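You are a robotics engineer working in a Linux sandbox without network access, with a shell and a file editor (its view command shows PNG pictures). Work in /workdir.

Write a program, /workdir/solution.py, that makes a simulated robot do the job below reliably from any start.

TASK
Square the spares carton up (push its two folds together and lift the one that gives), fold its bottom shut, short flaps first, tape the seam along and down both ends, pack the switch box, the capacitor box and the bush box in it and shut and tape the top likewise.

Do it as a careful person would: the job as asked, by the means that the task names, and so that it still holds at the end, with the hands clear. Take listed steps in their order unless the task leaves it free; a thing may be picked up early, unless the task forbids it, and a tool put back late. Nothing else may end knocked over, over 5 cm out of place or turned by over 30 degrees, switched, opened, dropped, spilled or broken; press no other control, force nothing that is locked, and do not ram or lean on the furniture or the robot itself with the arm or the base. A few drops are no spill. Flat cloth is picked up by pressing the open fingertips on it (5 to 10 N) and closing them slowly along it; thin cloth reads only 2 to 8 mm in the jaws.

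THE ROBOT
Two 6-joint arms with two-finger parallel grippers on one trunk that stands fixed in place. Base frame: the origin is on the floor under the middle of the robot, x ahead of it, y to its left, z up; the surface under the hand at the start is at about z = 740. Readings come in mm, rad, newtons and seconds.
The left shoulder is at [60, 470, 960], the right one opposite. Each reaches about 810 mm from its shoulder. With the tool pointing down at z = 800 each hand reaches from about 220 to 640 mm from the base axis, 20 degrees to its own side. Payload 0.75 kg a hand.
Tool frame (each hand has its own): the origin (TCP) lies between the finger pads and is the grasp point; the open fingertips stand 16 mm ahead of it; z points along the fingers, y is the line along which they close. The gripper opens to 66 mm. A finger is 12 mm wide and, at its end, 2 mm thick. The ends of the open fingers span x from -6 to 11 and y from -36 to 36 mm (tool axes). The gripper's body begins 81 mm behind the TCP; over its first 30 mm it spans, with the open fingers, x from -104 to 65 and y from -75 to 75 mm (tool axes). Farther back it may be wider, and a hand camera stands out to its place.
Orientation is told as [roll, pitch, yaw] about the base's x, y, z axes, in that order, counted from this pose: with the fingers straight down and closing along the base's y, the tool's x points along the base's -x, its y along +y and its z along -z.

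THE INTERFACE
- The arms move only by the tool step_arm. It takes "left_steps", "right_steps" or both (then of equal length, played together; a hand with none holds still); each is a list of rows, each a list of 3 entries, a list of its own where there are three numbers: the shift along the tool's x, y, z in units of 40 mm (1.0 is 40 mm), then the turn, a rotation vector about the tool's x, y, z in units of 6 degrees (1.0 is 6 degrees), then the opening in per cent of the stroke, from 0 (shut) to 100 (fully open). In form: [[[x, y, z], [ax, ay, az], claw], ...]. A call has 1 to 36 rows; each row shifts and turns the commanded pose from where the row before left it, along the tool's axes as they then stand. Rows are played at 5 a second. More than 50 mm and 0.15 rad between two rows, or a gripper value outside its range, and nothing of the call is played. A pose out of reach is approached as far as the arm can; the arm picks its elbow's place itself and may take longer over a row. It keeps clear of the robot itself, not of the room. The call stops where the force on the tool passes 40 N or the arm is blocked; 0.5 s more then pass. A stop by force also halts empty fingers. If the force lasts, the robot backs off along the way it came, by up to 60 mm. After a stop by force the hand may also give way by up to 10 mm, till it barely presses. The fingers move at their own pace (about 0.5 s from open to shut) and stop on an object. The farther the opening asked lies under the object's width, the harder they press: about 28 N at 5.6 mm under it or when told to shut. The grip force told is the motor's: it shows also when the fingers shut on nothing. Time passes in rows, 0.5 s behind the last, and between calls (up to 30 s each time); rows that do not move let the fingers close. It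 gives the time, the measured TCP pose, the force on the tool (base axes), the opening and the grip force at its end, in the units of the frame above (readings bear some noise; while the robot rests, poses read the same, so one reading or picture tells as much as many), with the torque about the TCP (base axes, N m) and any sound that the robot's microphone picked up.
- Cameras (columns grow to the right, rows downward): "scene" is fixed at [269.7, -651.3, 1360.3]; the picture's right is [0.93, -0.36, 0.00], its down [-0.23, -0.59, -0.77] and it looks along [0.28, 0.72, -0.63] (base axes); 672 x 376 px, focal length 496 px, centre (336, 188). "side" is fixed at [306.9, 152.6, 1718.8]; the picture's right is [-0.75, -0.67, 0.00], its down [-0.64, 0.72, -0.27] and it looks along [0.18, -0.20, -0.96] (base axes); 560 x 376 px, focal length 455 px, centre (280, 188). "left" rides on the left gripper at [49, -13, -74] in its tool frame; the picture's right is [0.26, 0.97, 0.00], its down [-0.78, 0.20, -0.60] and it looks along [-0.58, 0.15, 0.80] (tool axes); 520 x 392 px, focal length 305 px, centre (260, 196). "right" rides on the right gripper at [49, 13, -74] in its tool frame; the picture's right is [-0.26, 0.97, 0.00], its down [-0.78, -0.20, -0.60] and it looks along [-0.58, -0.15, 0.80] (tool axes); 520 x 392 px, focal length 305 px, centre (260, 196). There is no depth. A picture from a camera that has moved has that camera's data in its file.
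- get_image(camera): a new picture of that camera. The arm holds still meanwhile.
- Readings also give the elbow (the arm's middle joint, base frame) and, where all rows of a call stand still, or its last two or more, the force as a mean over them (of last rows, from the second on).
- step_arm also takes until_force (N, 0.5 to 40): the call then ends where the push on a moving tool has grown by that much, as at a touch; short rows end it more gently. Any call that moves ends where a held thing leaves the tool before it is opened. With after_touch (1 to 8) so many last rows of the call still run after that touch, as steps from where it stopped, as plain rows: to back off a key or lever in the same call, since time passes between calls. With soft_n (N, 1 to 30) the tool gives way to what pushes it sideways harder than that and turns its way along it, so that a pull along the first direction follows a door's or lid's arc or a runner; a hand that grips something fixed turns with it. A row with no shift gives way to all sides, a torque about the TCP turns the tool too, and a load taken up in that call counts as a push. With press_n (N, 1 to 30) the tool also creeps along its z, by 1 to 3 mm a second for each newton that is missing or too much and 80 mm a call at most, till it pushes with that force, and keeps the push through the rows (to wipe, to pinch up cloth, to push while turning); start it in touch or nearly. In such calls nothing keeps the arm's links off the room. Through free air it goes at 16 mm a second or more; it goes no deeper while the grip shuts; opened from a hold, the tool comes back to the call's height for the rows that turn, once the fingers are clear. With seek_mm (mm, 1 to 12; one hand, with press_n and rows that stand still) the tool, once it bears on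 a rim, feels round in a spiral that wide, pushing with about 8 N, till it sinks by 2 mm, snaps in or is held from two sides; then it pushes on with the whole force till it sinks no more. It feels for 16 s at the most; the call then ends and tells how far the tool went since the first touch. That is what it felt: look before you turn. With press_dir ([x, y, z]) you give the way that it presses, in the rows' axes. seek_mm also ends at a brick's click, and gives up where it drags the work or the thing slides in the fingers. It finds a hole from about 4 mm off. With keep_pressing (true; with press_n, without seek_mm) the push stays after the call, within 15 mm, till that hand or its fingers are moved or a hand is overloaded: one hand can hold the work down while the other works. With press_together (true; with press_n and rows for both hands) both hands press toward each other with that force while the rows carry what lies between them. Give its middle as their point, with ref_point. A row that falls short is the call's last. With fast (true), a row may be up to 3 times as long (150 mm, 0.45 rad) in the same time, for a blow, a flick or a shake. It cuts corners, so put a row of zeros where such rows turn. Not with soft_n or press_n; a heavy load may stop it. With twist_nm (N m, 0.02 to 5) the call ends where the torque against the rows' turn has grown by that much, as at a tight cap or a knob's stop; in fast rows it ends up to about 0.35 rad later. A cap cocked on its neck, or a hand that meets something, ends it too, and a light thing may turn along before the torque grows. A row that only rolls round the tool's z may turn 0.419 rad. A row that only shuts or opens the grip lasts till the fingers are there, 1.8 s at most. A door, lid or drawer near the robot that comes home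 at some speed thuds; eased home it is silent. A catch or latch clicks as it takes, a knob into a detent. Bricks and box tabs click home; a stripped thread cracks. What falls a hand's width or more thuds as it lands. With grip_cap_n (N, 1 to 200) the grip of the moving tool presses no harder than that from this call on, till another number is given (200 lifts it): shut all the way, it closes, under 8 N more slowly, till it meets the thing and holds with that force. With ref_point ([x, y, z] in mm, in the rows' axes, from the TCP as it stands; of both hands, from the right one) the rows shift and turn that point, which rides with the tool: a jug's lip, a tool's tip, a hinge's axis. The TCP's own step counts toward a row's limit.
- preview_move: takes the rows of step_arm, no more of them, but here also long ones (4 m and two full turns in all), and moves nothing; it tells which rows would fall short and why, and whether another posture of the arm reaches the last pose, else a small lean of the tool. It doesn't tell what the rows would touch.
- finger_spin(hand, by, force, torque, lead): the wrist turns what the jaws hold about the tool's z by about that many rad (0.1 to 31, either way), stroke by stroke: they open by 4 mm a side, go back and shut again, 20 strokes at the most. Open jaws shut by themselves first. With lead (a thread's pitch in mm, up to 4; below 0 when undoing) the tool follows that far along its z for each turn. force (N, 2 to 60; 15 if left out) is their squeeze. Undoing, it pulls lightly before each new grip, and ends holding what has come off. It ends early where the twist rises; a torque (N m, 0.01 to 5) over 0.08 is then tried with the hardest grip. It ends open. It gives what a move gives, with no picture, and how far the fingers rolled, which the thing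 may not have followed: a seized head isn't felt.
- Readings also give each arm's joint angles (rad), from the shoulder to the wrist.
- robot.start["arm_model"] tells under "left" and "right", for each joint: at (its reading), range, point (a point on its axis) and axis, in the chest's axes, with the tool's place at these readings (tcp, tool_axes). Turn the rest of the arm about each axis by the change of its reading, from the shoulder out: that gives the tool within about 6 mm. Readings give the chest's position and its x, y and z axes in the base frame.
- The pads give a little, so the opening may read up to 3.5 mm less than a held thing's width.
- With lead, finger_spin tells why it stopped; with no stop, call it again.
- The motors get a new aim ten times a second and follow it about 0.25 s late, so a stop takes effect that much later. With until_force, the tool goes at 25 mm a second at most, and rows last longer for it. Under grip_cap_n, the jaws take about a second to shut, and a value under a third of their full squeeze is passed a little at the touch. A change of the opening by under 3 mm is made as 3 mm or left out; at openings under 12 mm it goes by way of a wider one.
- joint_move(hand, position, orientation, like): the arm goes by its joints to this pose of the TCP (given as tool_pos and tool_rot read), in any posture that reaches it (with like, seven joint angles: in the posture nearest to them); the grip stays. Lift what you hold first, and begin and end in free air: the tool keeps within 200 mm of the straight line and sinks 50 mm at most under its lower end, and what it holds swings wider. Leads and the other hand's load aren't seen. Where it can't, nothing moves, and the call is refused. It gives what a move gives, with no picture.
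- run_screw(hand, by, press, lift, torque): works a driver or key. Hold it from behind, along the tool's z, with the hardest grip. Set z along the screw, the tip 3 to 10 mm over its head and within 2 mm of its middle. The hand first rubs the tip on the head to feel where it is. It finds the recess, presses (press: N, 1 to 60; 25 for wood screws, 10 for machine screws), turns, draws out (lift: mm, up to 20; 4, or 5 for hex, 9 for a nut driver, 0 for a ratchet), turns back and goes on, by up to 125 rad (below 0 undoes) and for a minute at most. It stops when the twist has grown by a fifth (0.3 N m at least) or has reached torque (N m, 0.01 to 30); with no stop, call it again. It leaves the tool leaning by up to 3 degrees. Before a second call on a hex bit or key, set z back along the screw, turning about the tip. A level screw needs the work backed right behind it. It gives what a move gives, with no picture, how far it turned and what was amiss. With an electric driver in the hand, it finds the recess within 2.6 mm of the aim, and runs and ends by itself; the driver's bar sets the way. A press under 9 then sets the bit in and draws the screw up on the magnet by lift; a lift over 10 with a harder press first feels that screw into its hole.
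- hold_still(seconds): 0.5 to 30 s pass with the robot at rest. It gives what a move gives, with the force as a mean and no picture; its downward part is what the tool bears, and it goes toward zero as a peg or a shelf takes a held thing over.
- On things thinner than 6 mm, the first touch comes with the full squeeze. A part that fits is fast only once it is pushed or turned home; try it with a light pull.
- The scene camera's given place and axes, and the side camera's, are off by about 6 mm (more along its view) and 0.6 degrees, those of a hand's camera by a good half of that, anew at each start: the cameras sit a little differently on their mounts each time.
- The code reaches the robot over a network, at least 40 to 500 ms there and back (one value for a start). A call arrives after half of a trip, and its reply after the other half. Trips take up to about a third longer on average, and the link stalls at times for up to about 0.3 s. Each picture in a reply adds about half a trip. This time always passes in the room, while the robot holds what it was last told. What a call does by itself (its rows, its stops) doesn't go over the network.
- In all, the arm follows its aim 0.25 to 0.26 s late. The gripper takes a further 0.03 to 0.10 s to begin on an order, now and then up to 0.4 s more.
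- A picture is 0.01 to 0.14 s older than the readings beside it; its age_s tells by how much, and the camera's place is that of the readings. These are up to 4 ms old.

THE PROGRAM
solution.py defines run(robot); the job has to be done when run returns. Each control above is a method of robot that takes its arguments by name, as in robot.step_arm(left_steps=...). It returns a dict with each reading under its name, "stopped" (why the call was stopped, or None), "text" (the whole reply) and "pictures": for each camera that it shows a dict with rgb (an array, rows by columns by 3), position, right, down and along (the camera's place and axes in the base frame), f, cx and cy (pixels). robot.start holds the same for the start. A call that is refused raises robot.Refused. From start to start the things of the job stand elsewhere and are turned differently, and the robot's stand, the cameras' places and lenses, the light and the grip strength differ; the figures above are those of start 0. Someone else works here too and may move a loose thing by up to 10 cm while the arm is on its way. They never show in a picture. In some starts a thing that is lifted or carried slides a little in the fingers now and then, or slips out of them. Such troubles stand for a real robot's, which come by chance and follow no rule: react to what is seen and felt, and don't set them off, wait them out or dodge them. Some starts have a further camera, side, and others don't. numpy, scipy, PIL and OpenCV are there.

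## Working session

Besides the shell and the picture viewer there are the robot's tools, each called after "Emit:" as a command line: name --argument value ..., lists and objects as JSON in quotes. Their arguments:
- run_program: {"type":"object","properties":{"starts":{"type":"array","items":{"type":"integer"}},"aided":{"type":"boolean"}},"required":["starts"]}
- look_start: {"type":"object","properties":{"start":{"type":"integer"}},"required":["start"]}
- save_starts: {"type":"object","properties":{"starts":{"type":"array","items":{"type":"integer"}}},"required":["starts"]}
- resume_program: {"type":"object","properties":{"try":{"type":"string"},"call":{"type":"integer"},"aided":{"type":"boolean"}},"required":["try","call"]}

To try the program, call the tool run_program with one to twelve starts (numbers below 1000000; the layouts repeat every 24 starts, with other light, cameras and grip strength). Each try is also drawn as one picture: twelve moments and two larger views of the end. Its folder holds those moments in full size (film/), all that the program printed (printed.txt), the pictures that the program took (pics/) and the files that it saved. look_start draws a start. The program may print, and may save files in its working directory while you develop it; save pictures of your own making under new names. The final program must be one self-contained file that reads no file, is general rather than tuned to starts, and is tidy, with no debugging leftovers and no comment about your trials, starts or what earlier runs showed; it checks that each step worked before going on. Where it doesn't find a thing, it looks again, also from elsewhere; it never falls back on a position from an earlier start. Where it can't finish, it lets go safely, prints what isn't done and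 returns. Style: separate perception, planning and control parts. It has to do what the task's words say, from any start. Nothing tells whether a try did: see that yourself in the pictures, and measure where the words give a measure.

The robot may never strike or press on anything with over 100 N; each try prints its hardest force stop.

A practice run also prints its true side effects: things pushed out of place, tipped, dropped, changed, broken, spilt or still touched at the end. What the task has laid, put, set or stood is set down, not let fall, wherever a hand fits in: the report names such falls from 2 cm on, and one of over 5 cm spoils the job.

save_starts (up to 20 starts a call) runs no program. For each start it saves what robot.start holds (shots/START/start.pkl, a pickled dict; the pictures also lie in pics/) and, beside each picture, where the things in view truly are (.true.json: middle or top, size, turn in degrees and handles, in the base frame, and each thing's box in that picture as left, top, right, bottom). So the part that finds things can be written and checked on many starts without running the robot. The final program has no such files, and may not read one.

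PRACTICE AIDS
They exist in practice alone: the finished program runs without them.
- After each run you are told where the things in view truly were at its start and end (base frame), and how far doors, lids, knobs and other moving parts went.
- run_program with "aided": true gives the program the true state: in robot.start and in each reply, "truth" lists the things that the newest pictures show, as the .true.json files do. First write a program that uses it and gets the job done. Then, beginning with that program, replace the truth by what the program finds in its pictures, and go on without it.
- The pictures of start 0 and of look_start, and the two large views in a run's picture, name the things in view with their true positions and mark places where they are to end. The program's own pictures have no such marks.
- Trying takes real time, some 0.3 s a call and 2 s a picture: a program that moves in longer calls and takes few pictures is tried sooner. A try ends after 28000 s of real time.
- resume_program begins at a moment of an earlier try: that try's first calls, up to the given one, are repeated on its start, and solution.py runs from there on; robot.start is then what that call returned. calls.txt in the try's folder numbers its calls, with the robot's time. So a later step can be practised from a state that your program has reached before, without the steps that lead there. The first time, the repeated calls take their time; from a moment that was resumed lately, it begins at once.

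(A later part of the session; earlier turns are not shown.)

Emit:
run_program --starts '[0,4,5,16,21,22,23,20]' --aided true

```text
start 0: the program ran to its end; ended at 124 s after 65 calls; force stops 0; side effects: none; picture: runs/075_start0/film.png
truly, at the start (base frame, mm): spares carton middle [401.0, -5.0, 742.0], turned -101.0 degrees; switch box middle [582.0, 282.0, 762.0], turned -78.0 degrees; spares carton inside top [359.0, 3.0, 818.0], turned -101.0 degrees; capacitor box middle [415.0, 256.0, 761.0], turned -85.0 degrees; bush box middle [498.0, 269.0, 759.0], turned -81.0 degrees; spares carton back wall middle [371.0, -152.0, 751.0], turned to 178.0 degrees (shut 90.0, open 0.0); spares carton back bottom flap middle [286.0, -135.0, 751.0], turned to 0.0 degrees (shut 90.0, open 0.0); spares carton right wall middle [364.0, -187.0, 744.0], turned to 2.0 degrees (shut 90.0, open 0.0); spares carton right bottom flap middle [283.0, -170.0, 744.0], turned to -0.0 degrees (shut 90.0, open 0.0); spares carton front bottom flap middle [316.0, 12.0, 742.0], turned to 0.0 degrees (shut 90.0, open 0.0); spares carton left wall middle [408.0, 29.0, 748.0], turned to 2.0 degrees (shut 90.0, open 0.0); spares carton left bottom flap middle [327.0, 46.0, 748.0], turned to 0.0 degrees (shut 90.0, open 0.0); spares carton back top flap middle [456.0, -169.0, 751.0], turned to 0.0 degrees (shut 90.0, open 0.0); spares carton right top flap middle [445.0, -203.0, 744.0], turned to -0.0 degrees (shut 90.0, open 0.0); spares tray middle [498.0, 269.0, 746.0], turned -81.0 degrees; spares carton front top flap middle [485.0, -22.0, 742.0], turned to 0.0 degrees (shut 90.0, open 0.0)
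truly, at the end (base frame, mm): spares carton middle [401.0, -5.0, 742.0], turned -101.0 degrees; switch box middle [582.0, 282.0, 762.0], turned -78.0 degrees; spares carton inside top [359.0, 3.0, 818.0], turned -101.0 degrees; capacitor box middle [415.0, 256.0, 761.0], turned -85.0 degrees; bush box middle [498.0, 269.0, 759.0], turned -81.0 degrees; red tape gun middle [441.0, -368.0, 769.0], turned -8.0 degrees; spares carton left bottom flap middle [327.0, 46.0, 748.0], turned to 0.0 degrees (shut 90.0, open 0.0); spares carton front bottom flap middle [316.0, 12.0, 742.0], turned to 0.0 degrees (shut 90.0, open 0.0); spares carton left wall middle [408.0, 29.0, 748.0], turned to 2.0 degrees (shut 90.0, open 0.0); spares tray middle [498.0, 269.0, 746.0], turned -81.0 degrees; spares carton left top flap middle [488.0, 13.0, 748.0], turned to 0.0 degrees (shut 90.0, open 0.0); spares carton front top flap middle [485.0, -22.0, 742.0], turned to 0.0 degrees (shut 90.0, open 0.0); blue work shorts middle [834.0, -495.0, 744.0], its own corners (two of the hem, then the upper outer ends) [[596.0, -318.0, 742.0], [591.0, -331.0, 748.0], [1073.0, -437.0, 749.0], [1075.0, -435.0, 741.0]], the middle of its top edge [1077.0, -633.0, 741.0], 52% lying open; spares carton right top flap middle [445.0, -203.0, 744.0], turned to -0.0 degrees (shut 90.0, open 0.0); spares carton back bottom flap middle [286.0, -135.0, 751.0], turned to 0.0 degrees (shut 90.0, open 0.0); spares carton back top flap middle [456.0, -169.0, 751.0], turned to 0.0 degrees (shut 90.0, open 0.0)
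truly, parts that move: spares carton back wall turns from 90 (shut) to 0 (open) degrees: 178 at the start, 178 to 178 on the way, 178 at the end; spares carton back bottom flap turns from 90 (shut) to 0 (open) degrees: 0 at the start, 0 to 0 on the way, 0 at the end; spares carton right wall turns from 90 (shut) to 0 (open) degrees: 2 at the start, 2 to 2 on the way, 2 at the end; spares carton right bottom flap turns from 90 (shut) to 0 (open) degrees: -0 at the start, -0 to -0 on the way, -0 at the end; spares carton front bottom flap turns from 90 (shut) to 0 (open) degrees: 0 at the start, 0 to 0 on the way, 0 at the end; spares carton left wall turns from 90 (shut) to 0 (open) degrees: 2 at the start, 2 to 2 on the way, 2 at the end; spares carton left bottom flap turns from 90 (shut) to 0 (open) degrees: 0 at the start, 0 to 0 on the way, 0 at the end; spares carton back top flap turns from 90 (shut) to 0 (open) degrees: 0 at the start, 0 to 0 on the way, 0 at the end

start 4: the program ran to its end; ended at 146 s after 65 calls; force stops 0; side effects: work shorts was pushed out of place; picture: runs/075_start4/film.png
truly, at the start (base frame, mm): switch box middle [514.0, 303.0, 762.0], turned -65.0 degrees; spares carton inside top [399.0, 8.0, 818.0], turned -72.0 degrees; capacitor box middle [357.0, 240.0, 761.0], turned -72.0 degrees; bush box middle [435.0, 272.0, 759.0], turned -68.0 degrees; spares carton left bottom flap middle [350.0, 29.0, 748.0], turned to 0.0 degrees (shut 90.0, open 0.0); spares carton front bottom flap middle [357.0, -5.0, 742.0], turned to 0.0 degrees (shut 90.0, open 0.0); spares tray middle [435.0, 272.0, 746.0], turned -68.0 degrees; spares carton back bottom flap middle [403.0, -148.0, 751.0], turned to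 0.0 degrees (shut 90.0, open 0.0); spares carton left wall middle [429.0, 54.0, 748.0], turned to 2.0 degrees (shut 90.0, open 0.0); spares carton right bottom flap middle [418.0, -180.0, 744.0], turned to -0.0 degrees (shut 90.0, open 0.0); spares carton back wall middle [485.0, -122.0, 751.0], turned to 178.0 degrees (shut 90.0, open 0.0); spares carton right wall middle [496.0, -155.0, 744.0], turned to 2.0 degrees (shut 90.0, open 0.0); spares carton left top flap middle [507.0, 80.0, 748.0], turned to 0.0 degrees (shut 90.0, open 0.0); spares carton front top flap middle [522.0, 47.0, 742.0], turned to 0.0 degrees (shut 90.0, open 0.0); spares carton back top flap middle [568.0, -95.0, 751.0], turned to 0.0 degrees (shut 90.0, open 0.0)
truly, at the end (base frame, mm): spares carton middle [439.0, 21.0, 742.0], turned -72.0 degrees; switch box middle [514.0, 303.0, 762.0], turned -65.0 degrees; spares carton inside top [399.0, 8.0, 818.0], turned -72.0 degrees; capacitor box middle [357.0, 240.0, 761.0], turned -72.0 degrees; bush box middle [435.0, 272.0, 759.0], turned -68.0 degrees; red tape gun middle [458.0, -361.0, 773.0], turned -8.0 degrees; spares tray middle [435.0, 272.0, 746.0], turned -68.0 degrees; spares carton left wall middle [429.0, 54.0, 748.0], turned to 2.0 degrees (shut 90.0, open 0.0); spares carton left top flap middle [507.0, 80.0, 748.0], turned to 0.0 degrees (shut 90.0, open 0.0); spares carton left bottom flap middle [350.0, 29.0, 748.0], turned to 0.0 degrees (shut 90.0, open 0.0); spares carton front top flap middle [522.0, 47.0, 742.0], turned to 0.0 degrees (shut 90.0, open 0.0); spares carton front bottom flap middle [357.0, -5.0, 742.0], turned to 0.0 degrees (shut 90.0, open 0.0); spares carton right bottom flap middle [418.0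, -180.0, 744.0], turned to -0.0 degrees (shut 90.0, open 0.0); spares carton back bottom flap middle [403.0, -148.0, 751.0], turned to 0.0 degrees (shut 90.0, open 0.0); spares carton right wall middle [496.0, -155.0, 744.0], turned to 2.0 degrees (shut 90.0, open 0.0); blue work shorts middle [721.0, -454.0, 748.0], its own corners (two of the hem, then the upper outer ends) [[525.0, -400.0, 749.0], [544.0, -393.0, 748.0], [951.0, -401.0, 751.0], [953.0, -397.0, 744.0]], the middle of its top edge [947.0, -596.0, 742.0], 43% lying open
truly, parts that move: spares carton left bottom flap turns from 90 (shut) to 0 (open) degrees: 0 at the start, 0 to 0 on the way, 0 at the end; spares carton front bottom flap turns from 90 (shut) to 0 (open) degrees: 0 at the start, 0 to 0 on the way, 0 at the end; spares carton back bottom flap turns from 90 (shut) to 0 (open) degrees: 0 at the start, 0 to 0 on the way, 0 at the end; spares carton left wall turns from 90 (shut) to 0 (open) degrees: 2 at the start, 2 to 2 on the way, 2 at the end; spares carton right bottom flap turns from 90 (shut) to 0 (open) degrees: -0 at the start, -0 to -0 on the way, -0 at the end; spares carton back wall turns from 90 (shut) to 0 (open) degrees: 178 at the start, 178 to 178 on the way, 178 at the end; spares carton right wall turns from 90 (shut) to 0 (open) degrees: 2 at the start, 2 to 2 on the way, 2 at the end; spares carton left top flap turns from 90 (shut) to 0 (open) degrees: 0 at the start, 0 to 0 on the way, 0 at the end

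start 5: the program ran to its end; ended at 108 s after 53 calls; force stops 0; side effects: none; picture: runs/075_start5/film.png
truly, at the start (base frame, mm): spares carton middle [414.0, 57.0, 742.0], turned -71.0 degrees; switch box middle [523.0, 272.0, 762.0], turned -97.0 degrees; spares carton inside top [374.0, 43.0, 818.0], turned -71.0 degrees; capacitor box middle [356.0, 304.0, 761.0], turned -104.0 degrees; bush box middle [439.0, 288.0, 759.0], turned -101.0 degrees; spares tray middle [439.0, 288.0, 746.0], turned -101.0 degrees; spares carton back bottom flap middle [382.0, -113.0, 751.0], turned to 0.0 degrees (shut 90.0, open 0.0); spares carton front bottom flap middle [333.0, 28.0, 742.0], turned to 0.0 degrees (shut 90.0, open 0.0); spares carton left bottom flap middle [325.0, 63.0, 748.0], turned to 0.0 degrees (shut 90.0, open 0.0); spares carton left top flap middle [480.0, 117.0, 748.0], turned to 0.0 degrees (shut 90.0, open 0.0); spares carton left wall middle [403.0, 90.0, 748.0], turned to 2.0 degrees (shut 90.0, open 0.0); spares carton back wall middle [464.0, -85.0, 751.0], turned to 178.0 degrees (shut 90.0, open 0.0); spares carton front top flap middle [496.0, 85.0, 742.0], turned to 0.0 degrees (shut 90.0, open 0.0); spares carton back top flap middle [545.0, -56.0, 751.0], turned to 0.0 degrees (shut 90.0, open 0.0); red tape gun middle [462.0, -311.0, 769.0], turned -11.0 degrees
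truly, at the end (base frame, mm): spares carton middle [414.0, 57.0, 742.0], turned -71.0 degrees; switch box middle [523.0, 272.0, 762.0], turned -97.0 degrees; spares carton inside top [374.0, 43.0, 818.0], turned -71.0 degrees; capacitor box middle [356.0, 304.0, 761.0], turned -104.0 degrees; bush box middle [439.0, 288.0, 759.0], turned -101.0 degrees; spares carton left bottom flap middle [325.0, 63.0, 748.0], turned to 0.0 degrees (shut 90.0, open 0.0); spares carton front bottom flap middle [333.0, 28.0, 742.0], turned to 0.0 degrees (shut 90.0, open 0.0); red tape gun middle [453.0, -302.0, 769.0], turned -10.0 degrees; spares carton left wall middle [403.0, 90.0, 748.0], turned to 2.0 degrees (shut 90.0, open 0.0); spares carton back bottom flap middle [382.0, -113.0, 751.0], turned to 0.0 degrees (shut 90.0, open 0.0); spares carton left top flap middle [480.0, 117.0, 748.0], turned to 0.0 degrees (shut 90.0, open 0.0); spares carton back wall middle [464.0, -85.0, 751.0], turned to 178.0 degrees (shut 90.0, open 0.0); spares carton front top flap middle [496.0, 85.0, 742.0], turned to 0.0 degrees (shut 90.0, open 0.0); spares carton right wall middle [475.0, -118.0, 744.0], turned to 2.0 degrees (shut 90.0, open 0.0); spares carton back top flap middle [545.0, -56.0, 751.0], turned to 0.0 degrees (shut 90.0, open 0.0); spares tray middle [439.0, 288.0, 746.0], turned -101.0 degrees
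truly, parts that move: spares carton back bottom flap turns from 90 (shut) to 0 (open) degrees: 0 at the start, 0 to 0 on the way, 0 at the end; spares carton front bottom flap turns from 90 (shut) to 0 (open) degrees: 0 at the start, 0 to 0 on the way, 0 at the end; spares carton left bottom flap turns from 90 (shut) to 0 (open) degrees: 0 at the start, 0 to 0 on the way, 0 at the end; spares carton left top flap turns from 90 (shut) to 0 (open) degrees: 0 at the start, 0 to 0 on the way, 0 at the end; spares carton left wall turns from 90 (shut) to 0 (open) degrees: 2 at the start, 2 to 2 on the way, 2 at the end; spares carton back wall turns from 90 (shut) to 0 (open) degrees: 178 at the start, 178 to 178 on the way, 178 at the end; spares carton front top flap turns from 90 (shut) to 0 (open) degrees: 0 at the start, 0 to 0 on the way, 0 at the end; spares carton back top flap turns from 90 (shut) to 0 (open) degrees: 0 at the start, 0 to 0 on the way, 0 at the end

start 16: the program ran to its end; ended at 157 s after 65 calls; force stops 0; side effects: none; picture: runs/075_start16/film.png
truly, at the start (base frame, mm): spares carton middle [495.0, 0.0, 742.0], turned -96.0 degrees; switch box middle [520.0, 256.0, 762.0], turned -84.0 degrees; spares carton inside top [454.0, 5.0, 818.0], turned -96.0 degrees; capacitor box middle [350.0, 247.0, 761.0], turned -91.0 degrees; bush box middle [435.0, 252.0, 759.0], turned -87.0 degrees; spares tray middle [435.0, 252.0, 746.0], turned -87.0 degrees; spares carton left bottom flap middle [417.0, 44.0, 748.0], turned to 0.0 degrees (shut 90.0, open 0.0); spares carton back bottom flap middle [393.0, -139.0, 751.0], turned to 0.0 degrees (shut 90.0, open 0.0); spares carton left wall middle [499.0,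 35.0, 748.0], turned to 2.0 degrees (shut 90.0, open 0.0); spares carton front bottom flap middle [410.0, 10.0, 742.0], turned to 0.0 degrees (shut 90.0, open 0.0); spares carton right bottom flap middle [393.0, -174.0, 744.0], turned to -0.0 degrees (shut 90.0, open 0.0); spares carton back wall middle [479.0, -149.0, 751.0], turned to 178.0 degrees (shut 90.0, open 0.0); spares carton left top flap middle [581.0, 26.0, 748.0], turned to 0.0 degrees (shut 90.0, open 0.0); spares carton right wall middle [475.0, -184.0, 744.0], turned to 2.0 degrees (shut 90.0, open 0.0); spares carton front top flap middle [581.0, -9.0, 742.0], turned to 0.0 degrees (shut 90.0, open 0.0); spares carton back top flap middle [565.0, -158.0, 751.0], turned to 0.0 degrees (shut 90.0, open 0.0)
truly, at the end (base frame, mm): spares carton middle [495.0, 0.0, 742.0], turned -96.0 degrees; switch box middle [520.0, 256.0, 762.0], turned -84.0 degrees; spares carton inside top [454.0, 5.0, 818.0], turned -96.0 degrees; capacitor box middle [350.0, 247.0, 761.0], turned -91.0 degrees; bush box middle [435.0, 252.0, 759.0], turned -87.0 degrees; red tape gun middle [445.0, -332.0, 769.0], turned -11.0 degrees; spares tray middle [435.0, 252.0, 746.0], turned -87.0 degrees; spares carton left bottom flap middle [417.0, 44.0, 748.0], turned to 0.0 degrees (shut 90.0, open 0.0); spares carton front bottom flap middle [410.0, 10.0, 742.0], turned to 0.0 degrees (shut 90.0, open 0.0); spares carton left wall middle [499.0, 35.0, 748.0], turned to 2.0 degrees (shut 90.0, open 0.0); blue work shorts middle [833.0, -495.0, 744.0], its own corners (two of the hem, then the upper outer ends) [[594.0, -321.0, 742.0], [585.0, -337.0, 748.0], [1070.0, -432.0, 750.0], [1074.0, -432.0, 741.0]], the middle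 of its top edge [1077.0, -630.0, 744.0], 52% lying open; spares carton right top flap middle [557.0, -192.0, 744.0], turned to -0.0 degrees (shut 90.0, open 0.0); spares carton back top flap middle [565.0, -158.0, 751.0], turned to 0.0 degrees (shut 90.0, open 0.0); spares carton back wall middle [479.0, -149.0, 751.0], turned to 178.0 degrees (shut 90.0, open 0.0); spares carton back bottom flap middle [393.0, -139.0, 751.0], turned to 0.0 degrees (shut 90.0, open 0.0); spares carton left top flap middle [581.0, 26.0, 748.0], turned to 0.0 degrees (shut 90.0, open 0.0)
truly, parts that move: spares carton left bottom flap turns from 90 (shut) to 0 (open) degrees: 0 at the start, 0 to 0 on the way, 0 at the end; spares carton back bottom flap turns from 90 (shut) to 0 (open) degrees: 0 at the start, 0 to 0 on the way, 0 at the end; spares carton left wall turns from 90 (shut) to 0 (open) degrees: 2 at the start, 2 to 2 on the way, 2 at the end; spares carton front bottom flap turns from 90 (shut) to 0 (open) degrees: 0 at the start, 0 to 0 on the way, 0 at the end; spares carton right bottom flap turns from 90 (shut) to 0 (open) degrees: -0 at the start, -0 to -0 on the way, -0 at the end; spares carton back wall turns from 90 (shut) to 0 (open) degrees: 178 at the start, 178 to 178 on the way, 178 at the end; spares carton left top flap turns from 90 (shut) to 0 (open) degrees: 0 at the start, 0 to 0 on the way, 0 at the end; spares carton right wall turns from 90 (shut) to 0 (open) degrees: 2 at the start, 2 to 2 on the way, 2 at the end

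start 21: the program ran to its end; ended at 75 s after 35 calls; force stops 0; side effects: none; picture: runs/075_start21/film.png
truly, at the start (base frame, mm): spares carton middle [452.0, 30.0, 742.0], turned -90.0 degrees; switch box middle [537.0, 285.0, 762.0], turned -87.0 degrees; spares carton inside top [410.0, 30.0, 818.0], turned -90.0 degrees; capacitor box middle [367.0, 285.0, 761.0], turned -93.0 degrees; bush box middle [452.0, 285.0, 759.0], turned -90.0 degrees; spares carton front bottom flap middle [366.0, 30.0, 742.0], turned to 0.0 degrees (shut 90.0, open 0.0); spares carton left bottom flap middle [370.0, 65.0, 748.0], turned to 0.0 degrees (shut 90.0, open 0.0); spares carton back bottom flap middle [366.0, -120.0, 751.0], turned to 0.0 degrees (shut 90.0, open 0.0); spares carton left wall middle [452.0, 65.0, 748.0], turned to 2.0 degrees (shut 90.0, open 0.0); spares carton back wall middle [452.0, -120.0, 751.0], turned to 178.0 degrees (shut 90.0, open 0.0); spares tray middle [452.0, 285.0, 746.0], turned -90.0 degrees; spares carton left top flap middle [535.0, 65.0, 748.0], turned to 0.0 degrees (shut 90.0, open 0.0); spares carton front top flap middle [539.0, 30.0, 742.0], turned to 0.0 degrees (shut 90.0, open 0.0); spares carton back top flap middle [539.0, -120.0, 751.0], turned to 0.0 degrees (shut 90.0, open 0.0); leaflet middle [742.0, -45.0, 873.0], turned -90.0 degrees
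truly, at the end (base frame, mm): spares carton middle [452.0, 30.0, 742.0], turned -90.0 degrees; switch box middle [537.0, 285.0, 762.0], turned -87.0 degrees; spares carton inside top [410.0, 30.0, 818.0], turned -90.0 degrees; capacitor box middle [367.0, 285.0, 761.0], turned -93.0 degrees; bush box middle [452.0, 285.0, 759.0], turned -90.0 degrees; red tape gun middle [472.0, -375.0, 769.0], turned 0.0 degrees; spares tray middle [452.0, 285.0, 746.0], turned -90.0 degrees; blue work shorts middle [840.0, -497.0, 744.0], its own corners (two of the hem, then the upper outer ends) [[604.0, -313.0, 742.0], [602.0, -325.0, 748.0], [1081.0, -442.0, 747.0], [1081.0, -438.0, 738.0]], the middle of its top edge [1080.0, -637.0, 740.0], 52% lying open; spares carton left bottom flap middle [370.0, 65.0, 748.0], turned to 0.0 degrees (shut 90.0, open 0.0); spares carton left wall middle [452.0, 65.0, 748.0], turned to 2.0 degrees (shut 90.0, open 0.0); spares carton front bottom flap middle [366.0, 30.0, 742.0], turned to 0.0 degrees (shut 90.0, open 0.0); spares carton left top flap middle [535.0, 65.0, 748.0], turned to 0.0 degrees (shut 90.0, open 0.0); spares carton front top flap middle [539.0, 30.0, 742.0], turned to 0.0 degrees (shut 90.0, open 0.0); spares carton back top flap middle [539.0, -120.0, 751.0], turned to 0.0 degrees (shut 90.0, open 0.0); spares carton back bottom flap middle [366.0, -120.0, 751.0], turned to 0.0 degrees (shut 90.0, open 0.0); spares carton back wall middle [452.0, -120.0, 751.0], turned to 178.0 degrees (shut 90.0, open 0.0)
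truly, parts that move: spares carton front bottom flap turns from 90 (shut) to 0 (open) degrees: 0 at the start, 0 to 0 on the way, 0 at the end; spares carton left bottom flap turns from 90 (shut) to 0 (open) degrees: 0 at the start, 0 to 0 on the way, 0 at the end; spares carton back bottom flap turns from 90 (shut) to 0 (open) degrees: 0 at the start, 0 to 0 on the way, 0 at the end; spares carton left wall turns from 90 (shut) to 0 (open) degrees: 2 at the start, 2 to 2 on the way, 2 at the end; spares carton back wall turns from 90 (shut) to 0 (open) degrees: 178 at the start, 178 to 178 on the way, 178 at the end; spares carton left top flap turns from 90 (shut) to 0 (open) degrees: 0 at the start, 0 to 0 on the way, 0 at the end; spares carton front top flap turns from 90 (shut) to 0 (open) degrees: 0 at the start, 0 to 0 on the way, 0 at the end; spares carton back top flap turns from 90 (shut) to 0 (open) degrees: 0 at the start, 0 to 0 on the way, 0 at the end

start 22: the program ran to its end; ended at 135 s after 65 calls; force stops 0; side effects: work shorts was pushed out of place; picture: runs/075_start22/film.png
truly, at the start (base frame, mm): spares carton middle [452.0, 30.0, 742.0], turned -90.0 degrees; switch box middle [537.0, 285.0, 762.0], turned -87.0 degrees; spares carton inside top [410.0, 30.0, 818.0], turned -90.0 degrees; capacitor box middle [367.0, 285.0, 761.0], turned -93.0 degrees; bush box middle [452.0, 285.0, 759.0], turned -90.0 degrees; spares tray middle [452.0, 285.0, 746.0], turned -90.0 degrees; spares carton back bottom flap middle [366.0, -120.0, 751.0], turned to 0.0 degrees (shut 90.0, open 0.0); spares carton front bottom flap middle [366.0, 30.0, 742.0], turned to 0.0 degrees (shut 90.0, open 0.0); spares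 carton left bottom flap middle [370.0, 65.0, 748.0], turned to 0.0 degrees (shut 90.0, open 0.0); spares carton back wall middle [452.0, -120.0, 751.0], turned to 178.0 degrees (shut 90.0, open 0.0); spares carton left wall middle [452.0, 65.0, 748.0], turned to 2.0 degrees (shut 90.0, open 0.0); spares carton back top flap middle [539.0, -120.0, 751.0], turned to 0.0 degrees (shut 90.0, open 0.0); spares carton front top flap middle [539.0, 30.0, 742.0], turned to 0.0 degrees (shut 90.0, open 0.0); spares carton left top flap middle [535.0, 65.0, 748.0], turned to 0.0 degrees (shut 90.0, open 0.0); leaflet middle [742.0, -45.0, 873.0], turned -90.0 degrees; red tape gun middle [472.0, -375.0, 769.0], turned 0.0 degrees
truly, at the end (base frame, mm): spares carton middle [452.0, 30.0, 742.0], turned -90.0 degrees; switch box middle [537.0, 285.0, 762.0], turned -87.0 degrees; spares carton inside top [410.0, 30.0, 818.0], turned -90.0 degrees; capacitor box middle [367.0, 285.0, 761.0], turned -93.0 degrees; bush box middle [452.0, 285.0, 759.0], turned -90.0 degrees; red tape gun middle [449.0, -371.0, 773.0], turned -9.0 degrees; spares carton left bottom flap middle [370.0, 65.0, 748.0], turned to 0.0 degrees (shut 90.0, open 0.0); spares carton front bottom flap middle [366.0, 30.0, 742.0], turned to 0.0 degrees (shut 90.0, open 0.0); spares carton back bottom flap middle [366.0, -120.0, 751.0], turned to 0.0 degrees (shut 90.0, open 0.0); spares carton left wall middle [452.0, 65.0, 748.0], turned to 2.0 degrees (shut 90.0, open 0.0); spares carton right wall middle [453.0, -155.0, 744.0], turned to 2.0 degrees (shut 90.0, open 0.0); blue work shorts middle [755.0, -466.0, 748.0], its own corners (two of the hem, then the upper outer ends) [[567.0, -323.0, 742.0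], [525.0, -448.0, 751.0], [936.0, -364.0, 743.0], [1031.0, -460.0, 744.0]], the middle of its top edge [961.0, -546.0, 782.0], 44% lying open; spares carton right bottom flap middle [370.0, -155.0, 744.0], turned to -0.0 degrees (shut 90.0, open 0.0); spares carton right top flap middle [535.0, -155.0, 744.0], turned to -0.0 degrees (shut 90.0, open 0.0); spares carton back wall middle [452.0, -120.0, 751.0], turned to 178.0 degrees (shut 90.0, open 0.0); spares carton back top flap middle [539.0, -120.0, 751.0], turned to 0.0 degrees (shut 90.0, open 0.0)
truly, parts that move: spares carton back bottom flap turns from 90 (shut) to 0 (open) degrees: 0 at the start, 0 to 0 on the way, 0 at the end; spares carton front bottom flap turns from 90 (shut) to 0 (open) degrees: 0 at the start, 0 to 0 on the way, 0 at the end; spares carton left bottom flap turns from 90 (shut) to 0 (open) degrees: 0 at the start, 0 to 0 on the way, 0 at the end; spares carton back wall turns from 90 (shut) to 0 (open) degrees: 178 at the start, 178 to 178 on the way, 178 at the end; spares carton left wall turns from 90 (shut) to 0 (open) degrees: 2 at the start, 2 to 2 on the way, 2 at the end; spares carton back top flap turns from 90 (shut) to 0 (open) degrees: 0 at the start, 0 to 0 on the way, 0 at the end; spares carton front top flap turns from 90 (shut) to 0 (open) degrees: 0 at the start, 0 to 0 on the way, 0 at the end; spares carton left top flap turns from 90 (shut) to 0 (open) degrees: 0 at the start, 0 to 0 on the way, 0 at the end

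start 23: the program ran to its end; ended at 128 s after 65 calls; force stops 0; side effects: work shorts was pushed out of place; picture: runs/075_start23/film.png
truly, at the start (base frame, mm): spares carton middle [452.0, 30.0, 742.0], turned -90.0 degrees; switch box middle [537.0, 285.0, 762.0], turned -87.0 degrees; spares carton inside top [410.0, 30.0, 818.0], turned -90.0 degrees; capacitor box middle [367.0, 285.0, 761.0], turned -93.0 degrees; bush box middle [452.0, 285.0, 759.0], turned -90.0 degrees; spares carton back bottom flap middle [366.0, -120.0, 751.0], turned to 0.0 degrees (shut 90.0, open 0.0); spares carton right bottom flap middle [370.0, -155.0, 744.0], turned to -0.0 degrees (shut 90.0, open 0.0); spares carton back wall middle [452.0, -120.0, 751.0], turned to 178.0 degrees (shut 90.0, open 0.0); spares carton front bottom flap middle [366.0, 30.0, 742.0], turned to 0.0 degrees (shut 90.0, open 0.0); spares carton right wall middle [453.0, -155.0, 744.0], turned to 2.0 degrees (shut 90.0, open 0.0); spares carton left bottom flap middle [370.0, 65.0, 748.0], turned to 0.0 degrees (shut 90.0, open 0.0); spares carton left wall middle [452.0, 65.0, 748.0], turned to 2.0 degrees (shut 90.0, open 0.0); spares carton back top flap middle [539.0, -120.0, 751.0], turned to 0.0 degrees (shut 90.0, open 0.0); spares carton right top flap middle [535.0, -155.0, 744.0], turned to -0.0 degrees (shut 90.0, open 0.0); spares tray middle [452.0, 285.0, 746.0], turned -90.0 degrees; spares carton front top flap middle [539.0, 30.0, 742.0], turned to 0.0 degrees (shut 90.0, open 0.0)
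truly, at the end (base frame, mm): switch box middle [537.0, 285.0, 762.0], turned -87.0 degrees; spares carton inside top [410.0, 30.0, 818.0], turned -90.0 degrees; capacitor box middle [367.0, 285.0, 761.0], turned -93.0 degrees; bush box middle [452.0, 285.0, 759.0], turned -90.0 degrees; spares carton left wall middle [452.0, 65.0, 748.0], turned to 2.0 degrees (shut 90.0, open 0.0); spares carton left top flap middle [535.0, 65.0, 748.0], turned to 0.0 degrees (shut 90.0, open 0.0); red tape gun middle [444.0, -371.0, 772.0], turned -8.0 degrees; spares carton front top flap middle [539.0, 30.0, 742.0], turned to 0.0 degrees (shut 90.0, open 0.0); spares carton left bottom flap middle [370.0, 65.0, 748.0], turned to 0.0 degrees (shut 90.0, open 0.0); spares carton front bottom flap middle [366.0, 30.0, 742.0], turned to 0.0 degrees (shut 90.0, open 0.0); spares tray middle [452.0, 285.0, 746.0], turned -90.0 degrees; blue work shorts middle [758.0, -463.0, 749.0], its own corners (two of the hem, then the upper outer ends) [[566.0, -322.0, 742.0], [512.0, -423.0, 748.0], [938.0, -363.0, 743.0], [1033.0, -457.0, 744.0]], the middle of its top edge [966.0, -544.0, 784.0], 45% lying open; spares carton back wall middle [452.0, -120.0, 751.0], turned to 178.0 degrees (shut 90.0, open 0.0); spares carton back top flap middle [539.0, -120.0, 751.0], turned to 0.0 degrees (shut 90.0, open 0.0); leaflet middle [742.0, -45.0, 873.0], turned -90.0 degrees; spares carton back bottom flap middle [366.0, -120.0, 751.0], turned to 0.0 degrees (shut 90.0, open 0.0)
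truly, parts that move: spares carton back bottom flap turns from 90 (shut) to 0 (open) degrees: 0 at the start, 0 to 0 on the way, 0 at the end; spares carton right bottom flap turns from 90 (shut) to 0 (open) degrees: -0 at the start, -0 to -0 on the way, -0 at the end; spares carton back wall turns from 90 (shut) to 0 (open) degrees: 178 at the start, 178 to 178 on the way, 178 at the end; spares carton front bottom flap turns from 90 (shut) to 0 (open) degrees: 0 at the start, 0 to 0 on the way, 0 at the end; spares carton right wall turns from 90 (shut) to 0 (open) degrees: 2 at the start, 2 to 2 on the way, 2 at the end; spares carton left bottom flap turns from 90 (shut) to 0 (open) degrees: 0 at the start, 0 to 0 on the way, 0 at the end; spares carton left wall turns from 90 (shut) to 0 (open) degrees: 2 at the start, 2 to 2 on the way, 2 at the end; spares carton back top flap turns from 90 (shut) to 0 (open) degrees: 0 at the start, 0 to 0 on the way, 0 at the end

start 20: the program ran to its end; ended at 104 s after 53 calls; force stops 0; side effects: none; picture: runs/075_start20/film.png
truly, at the start (base frame, mm): switch box middle [520.0, 290.0, 762.0], turned -84.0 degrees; spares carton inside top [384.0, 19.0, 818.0], turned -67.0 degrees; capacitor box middle [350.0, 283.0, 761.0], turned -91.0 degrees; bush box middle [435.0, 287.0, 759.0], turned -87.0 degrees; spares carton front bottom flap middle [343.0, 2.0, 742.0], turned to 0.0 degrees (shut 90.0, open 0.0); spares carton left bottom flap middle [333.0, 36.0, 748.0], turned to 0.0 degrees (shut 90.0, open 0.0); spares carton back bottom flap middle [402.0, -136.0, 751.0], turned to 0.0 degrees (shut 90.0, open 0.0); spares carton left wall middle [408.0, 68.0, 748.0], turned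 to 2.0 degrees (shut 90.0, open 0.0); spares carton back wall middle [481.0, -102.0, 751.0], turned to 178.0 degrees (shut 90.0, open 0.0); spares carton left top flap middle [484.0, 100.0, 748.0], turned to 0.0 degrees (shut 90.0, open 0.0); spares carton front top flap middle [502.0, 70.0, 742.0], turned to 0.0 degrees (shut 90.0, open 0.0); spares tray middle [435.0, 287.0, 746.0], turned -87.0 degrees; spares carton back top flap middle [561.0, -68.0, 751.0], turned to 0.0 degrees (shut 90.0, open 0.0); red tape gun middle [460.0, -305.0, 769.0], turned 14.0 degrees
truly, at the end (base frame, mm): spares carton middle [422.0, 36.0, 742.0], turned -67.0 degrees; switch box middle [520.0, 290.0, 762.0], turned -84.0 degrees; spares carton inside top [384.0, 19.0, 818.0], turned -67.0 degrees; capacitor box middle [350.0, 283.0, 761.0], turned -91.0 degrees; bush box middle [435.0, 287.0, 759.0], turned -87.0 degrees; red tape gun middle [452.0, -304.0, 769.0], turned 15.0 degrees; spares carton left bottom flap middle [333.0, 36.0, 748.0], turned to 0.0 degrees (shut 90.0, open 0.0); spares carton left wall middle [408.0, 68.0, 748.0], turned to 2.0 degrees (shut 90.0, open 0.0); spares carton front bottom flap middle [343.0, 2.0, 742.0], turned to 0.0 degrees (shut 90.0, open 0.0); spares tray middle [435.0, 287.0, 746.0], turned -87.0 degrees; spares carton left top flap middle [484.0, 100.0, 748.0], turned to 0.0 degrees (shut 90.0, open 0.0); spares carton front top flap middle [502.0, 70.0, 742.0], turned to 0.0 degrees (shut 90.0, open 0.0); spares carton back bottom flap middle [402.0, -136.0, 751.0], turned to 0.0 degrees (shut 90.0, open 0.0); spares carton right wall middle [495.0, -135.0, 744.0], turned to 2.0 degrees (shut 90.0, open 0.0); spares carton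 back wall middle [481.0, -102.0, 751.0], turned to 178.0 degrees (shut 90.0, open 0.0); spares carton back top flap middle [561.0, -68.0, 751.0], turned to 0.0 degrees (shut 90.0, open 0.0)
truly, parts that move: spares carton front bottom flap turns from 90 (shut) to 0 (open) degrees: 0 at the start, 0 to 0 on the way, 0 at the end; spares carton left bottom flap turns from 90 (shut) to 0 (open) degrees: 0 at the start, 0 to 0 on the way, 0 at the end; spares carton back bottom flap turns from 90 (shut) to 0 (open) degrees: 0 at the start, 0 to 0 on the way, 0 at the end; spares carton left wall turns from 90 (shut) to 0 (open) degrees: 2 at the start, 2 to 2 on the way, 2 at the end; spares carton back wall turns from 90 (shut) to 0 (open) degrees: 178 at the start, 178 to 178 on the way, 178 at the end; spares carton left top flap turns from 90 (shut) to 0 (open) degrees: 0 at the start, 0 to 0 on the way, 0 at the end; spares carton front top flap turns from 90 (shut) to 0 (open) degrees: 0 at the start, 0 to 0 on the way, 0 at the end; spares carton back top flap turns from 90 (shut) to 0 (open) degrees: 0 at the start, 0 to 0 on the way, 0 at the end
```

```bash
cd /workdir; cat solution.py; wc -l src/*
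```

```text
import sys; sys.path.insert(0,'/workdir/dev')
from job import *
def first(b,S,W):
    if DRY: S.snag=8
    if S.snag>-12: W.free_gun()
    W.take_gun(); b.move({'right':Goal(b.right.goal.p+vec(-30,50,50),b.right.goal.R)}); S.eyes.views(['right']); W.return_gun()
    S.find_gun(S.eyes.look_down({'right':vec(520,-380,740)}))
    raise Enough
def run(robot):
    go(robot,first=first)
   84 src/p1_base.py
  370 src/p2_control.py
  199 src/p3_views.py
  111 src/p3b_fit.py
   31 src/p4_flat.py
  130 src/p5_carton.py
  146 src/p6_things.py
   77 src/p7_eyes.py
  119 src/p7b_scene.py
  210 src/p8_plans.py
  382 src/p9_job.py
   85 src/p9b_run.py
 1944 total
```

```bash
cd /workdir; cat tools/c.sh; for s in 4 21 22; do echo == $s; tools/c.sh 075 $s | tail -50 | cut -c1-220; done
```

```text
#!/bin/bash
# compact log: tools/c.sh RUN START [first STEP regex]
grep 'SEE\|STEP\|STOP\|SOUND\|UNREACH\|SHORT\|cut short\|GRIP\|BOX\|GUN\|FAILED\|DONE\|Trouble\|Error\|NOTE\|CPU' /workdir/runs/$1_start$2/log.txt | sed 's/ from call / #/; s/   SOUND //' | awk -v p="${3:-.}" '$0~p{f=1} f' | cut -c1-${W:-150} | uniq -c | sed 's/^ *1 //'
== 4
      2 GUN [608 -414] 1.0 0.31 snag 7 err [1 1]
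BOX switch box [511 303 779] 115 0.42 err [-2 1 -1] 0
BOX capacitor box [354 238 777] 107 0.32 err [-2 -1 -1] -1
BOX bush box [432 270 773] 111 0.49 err [-2 -1 -1] 0
GUN [601 -425] -5.3 0.24 snag 7 err [-6 -10]
GUN [592 -437] -7.0 0.38 snag 4 err [2 1]
GUN [591 -438] -7.5 0.33 snag 4 err [0 0]
GUN [578 -441] -14.4 0.23 snag 69 err [-8 -8]
CPU 44 MB 276
== 21
      2 GUN [612 -426] 0.2 0.18 snag 13 err [0 1]
BOX switch box [538 281 779] 93 0.46 err [-2 -2 -1] 1
BOX capacitor box [369 282 778] 86 0.43 err [-1 -2 0] 0
BOX bush box [454 282 774] 90 0.45 err [-1 -2 0] 0
GUN [603 -434] -7.0 0.22 snag 13 err [-9 -6]
FAILED   File "/workdir/dev/job.py", line 90, in go
CPU 42 MB 276
== 22
      2 GUN [607 -434] -0.6 0.31 snag 13 err [-2 -1]
BOX switch box [541 278 780] 93 0.48 err [1 0 0] 1
BOX capacitor box [371 279 777] 86 0.42 err [1 -1 -1] 0
BOX bush box [456 278 773] 89 0.46 err [1 -1 -1] -1
GUN [600 -445] -8.0 0.26 snag 13 err [-9 -11]
GUN [581 -462] -10.8 0.33 snag 5 err [-1 -1]
GUN [581 -461] -10.6 0.3 snag 5 err [-2 -1]
GUN [575 -452] -10.2 0.26 snag 59 err [-2 -2]
CPU 49 MB 276
```

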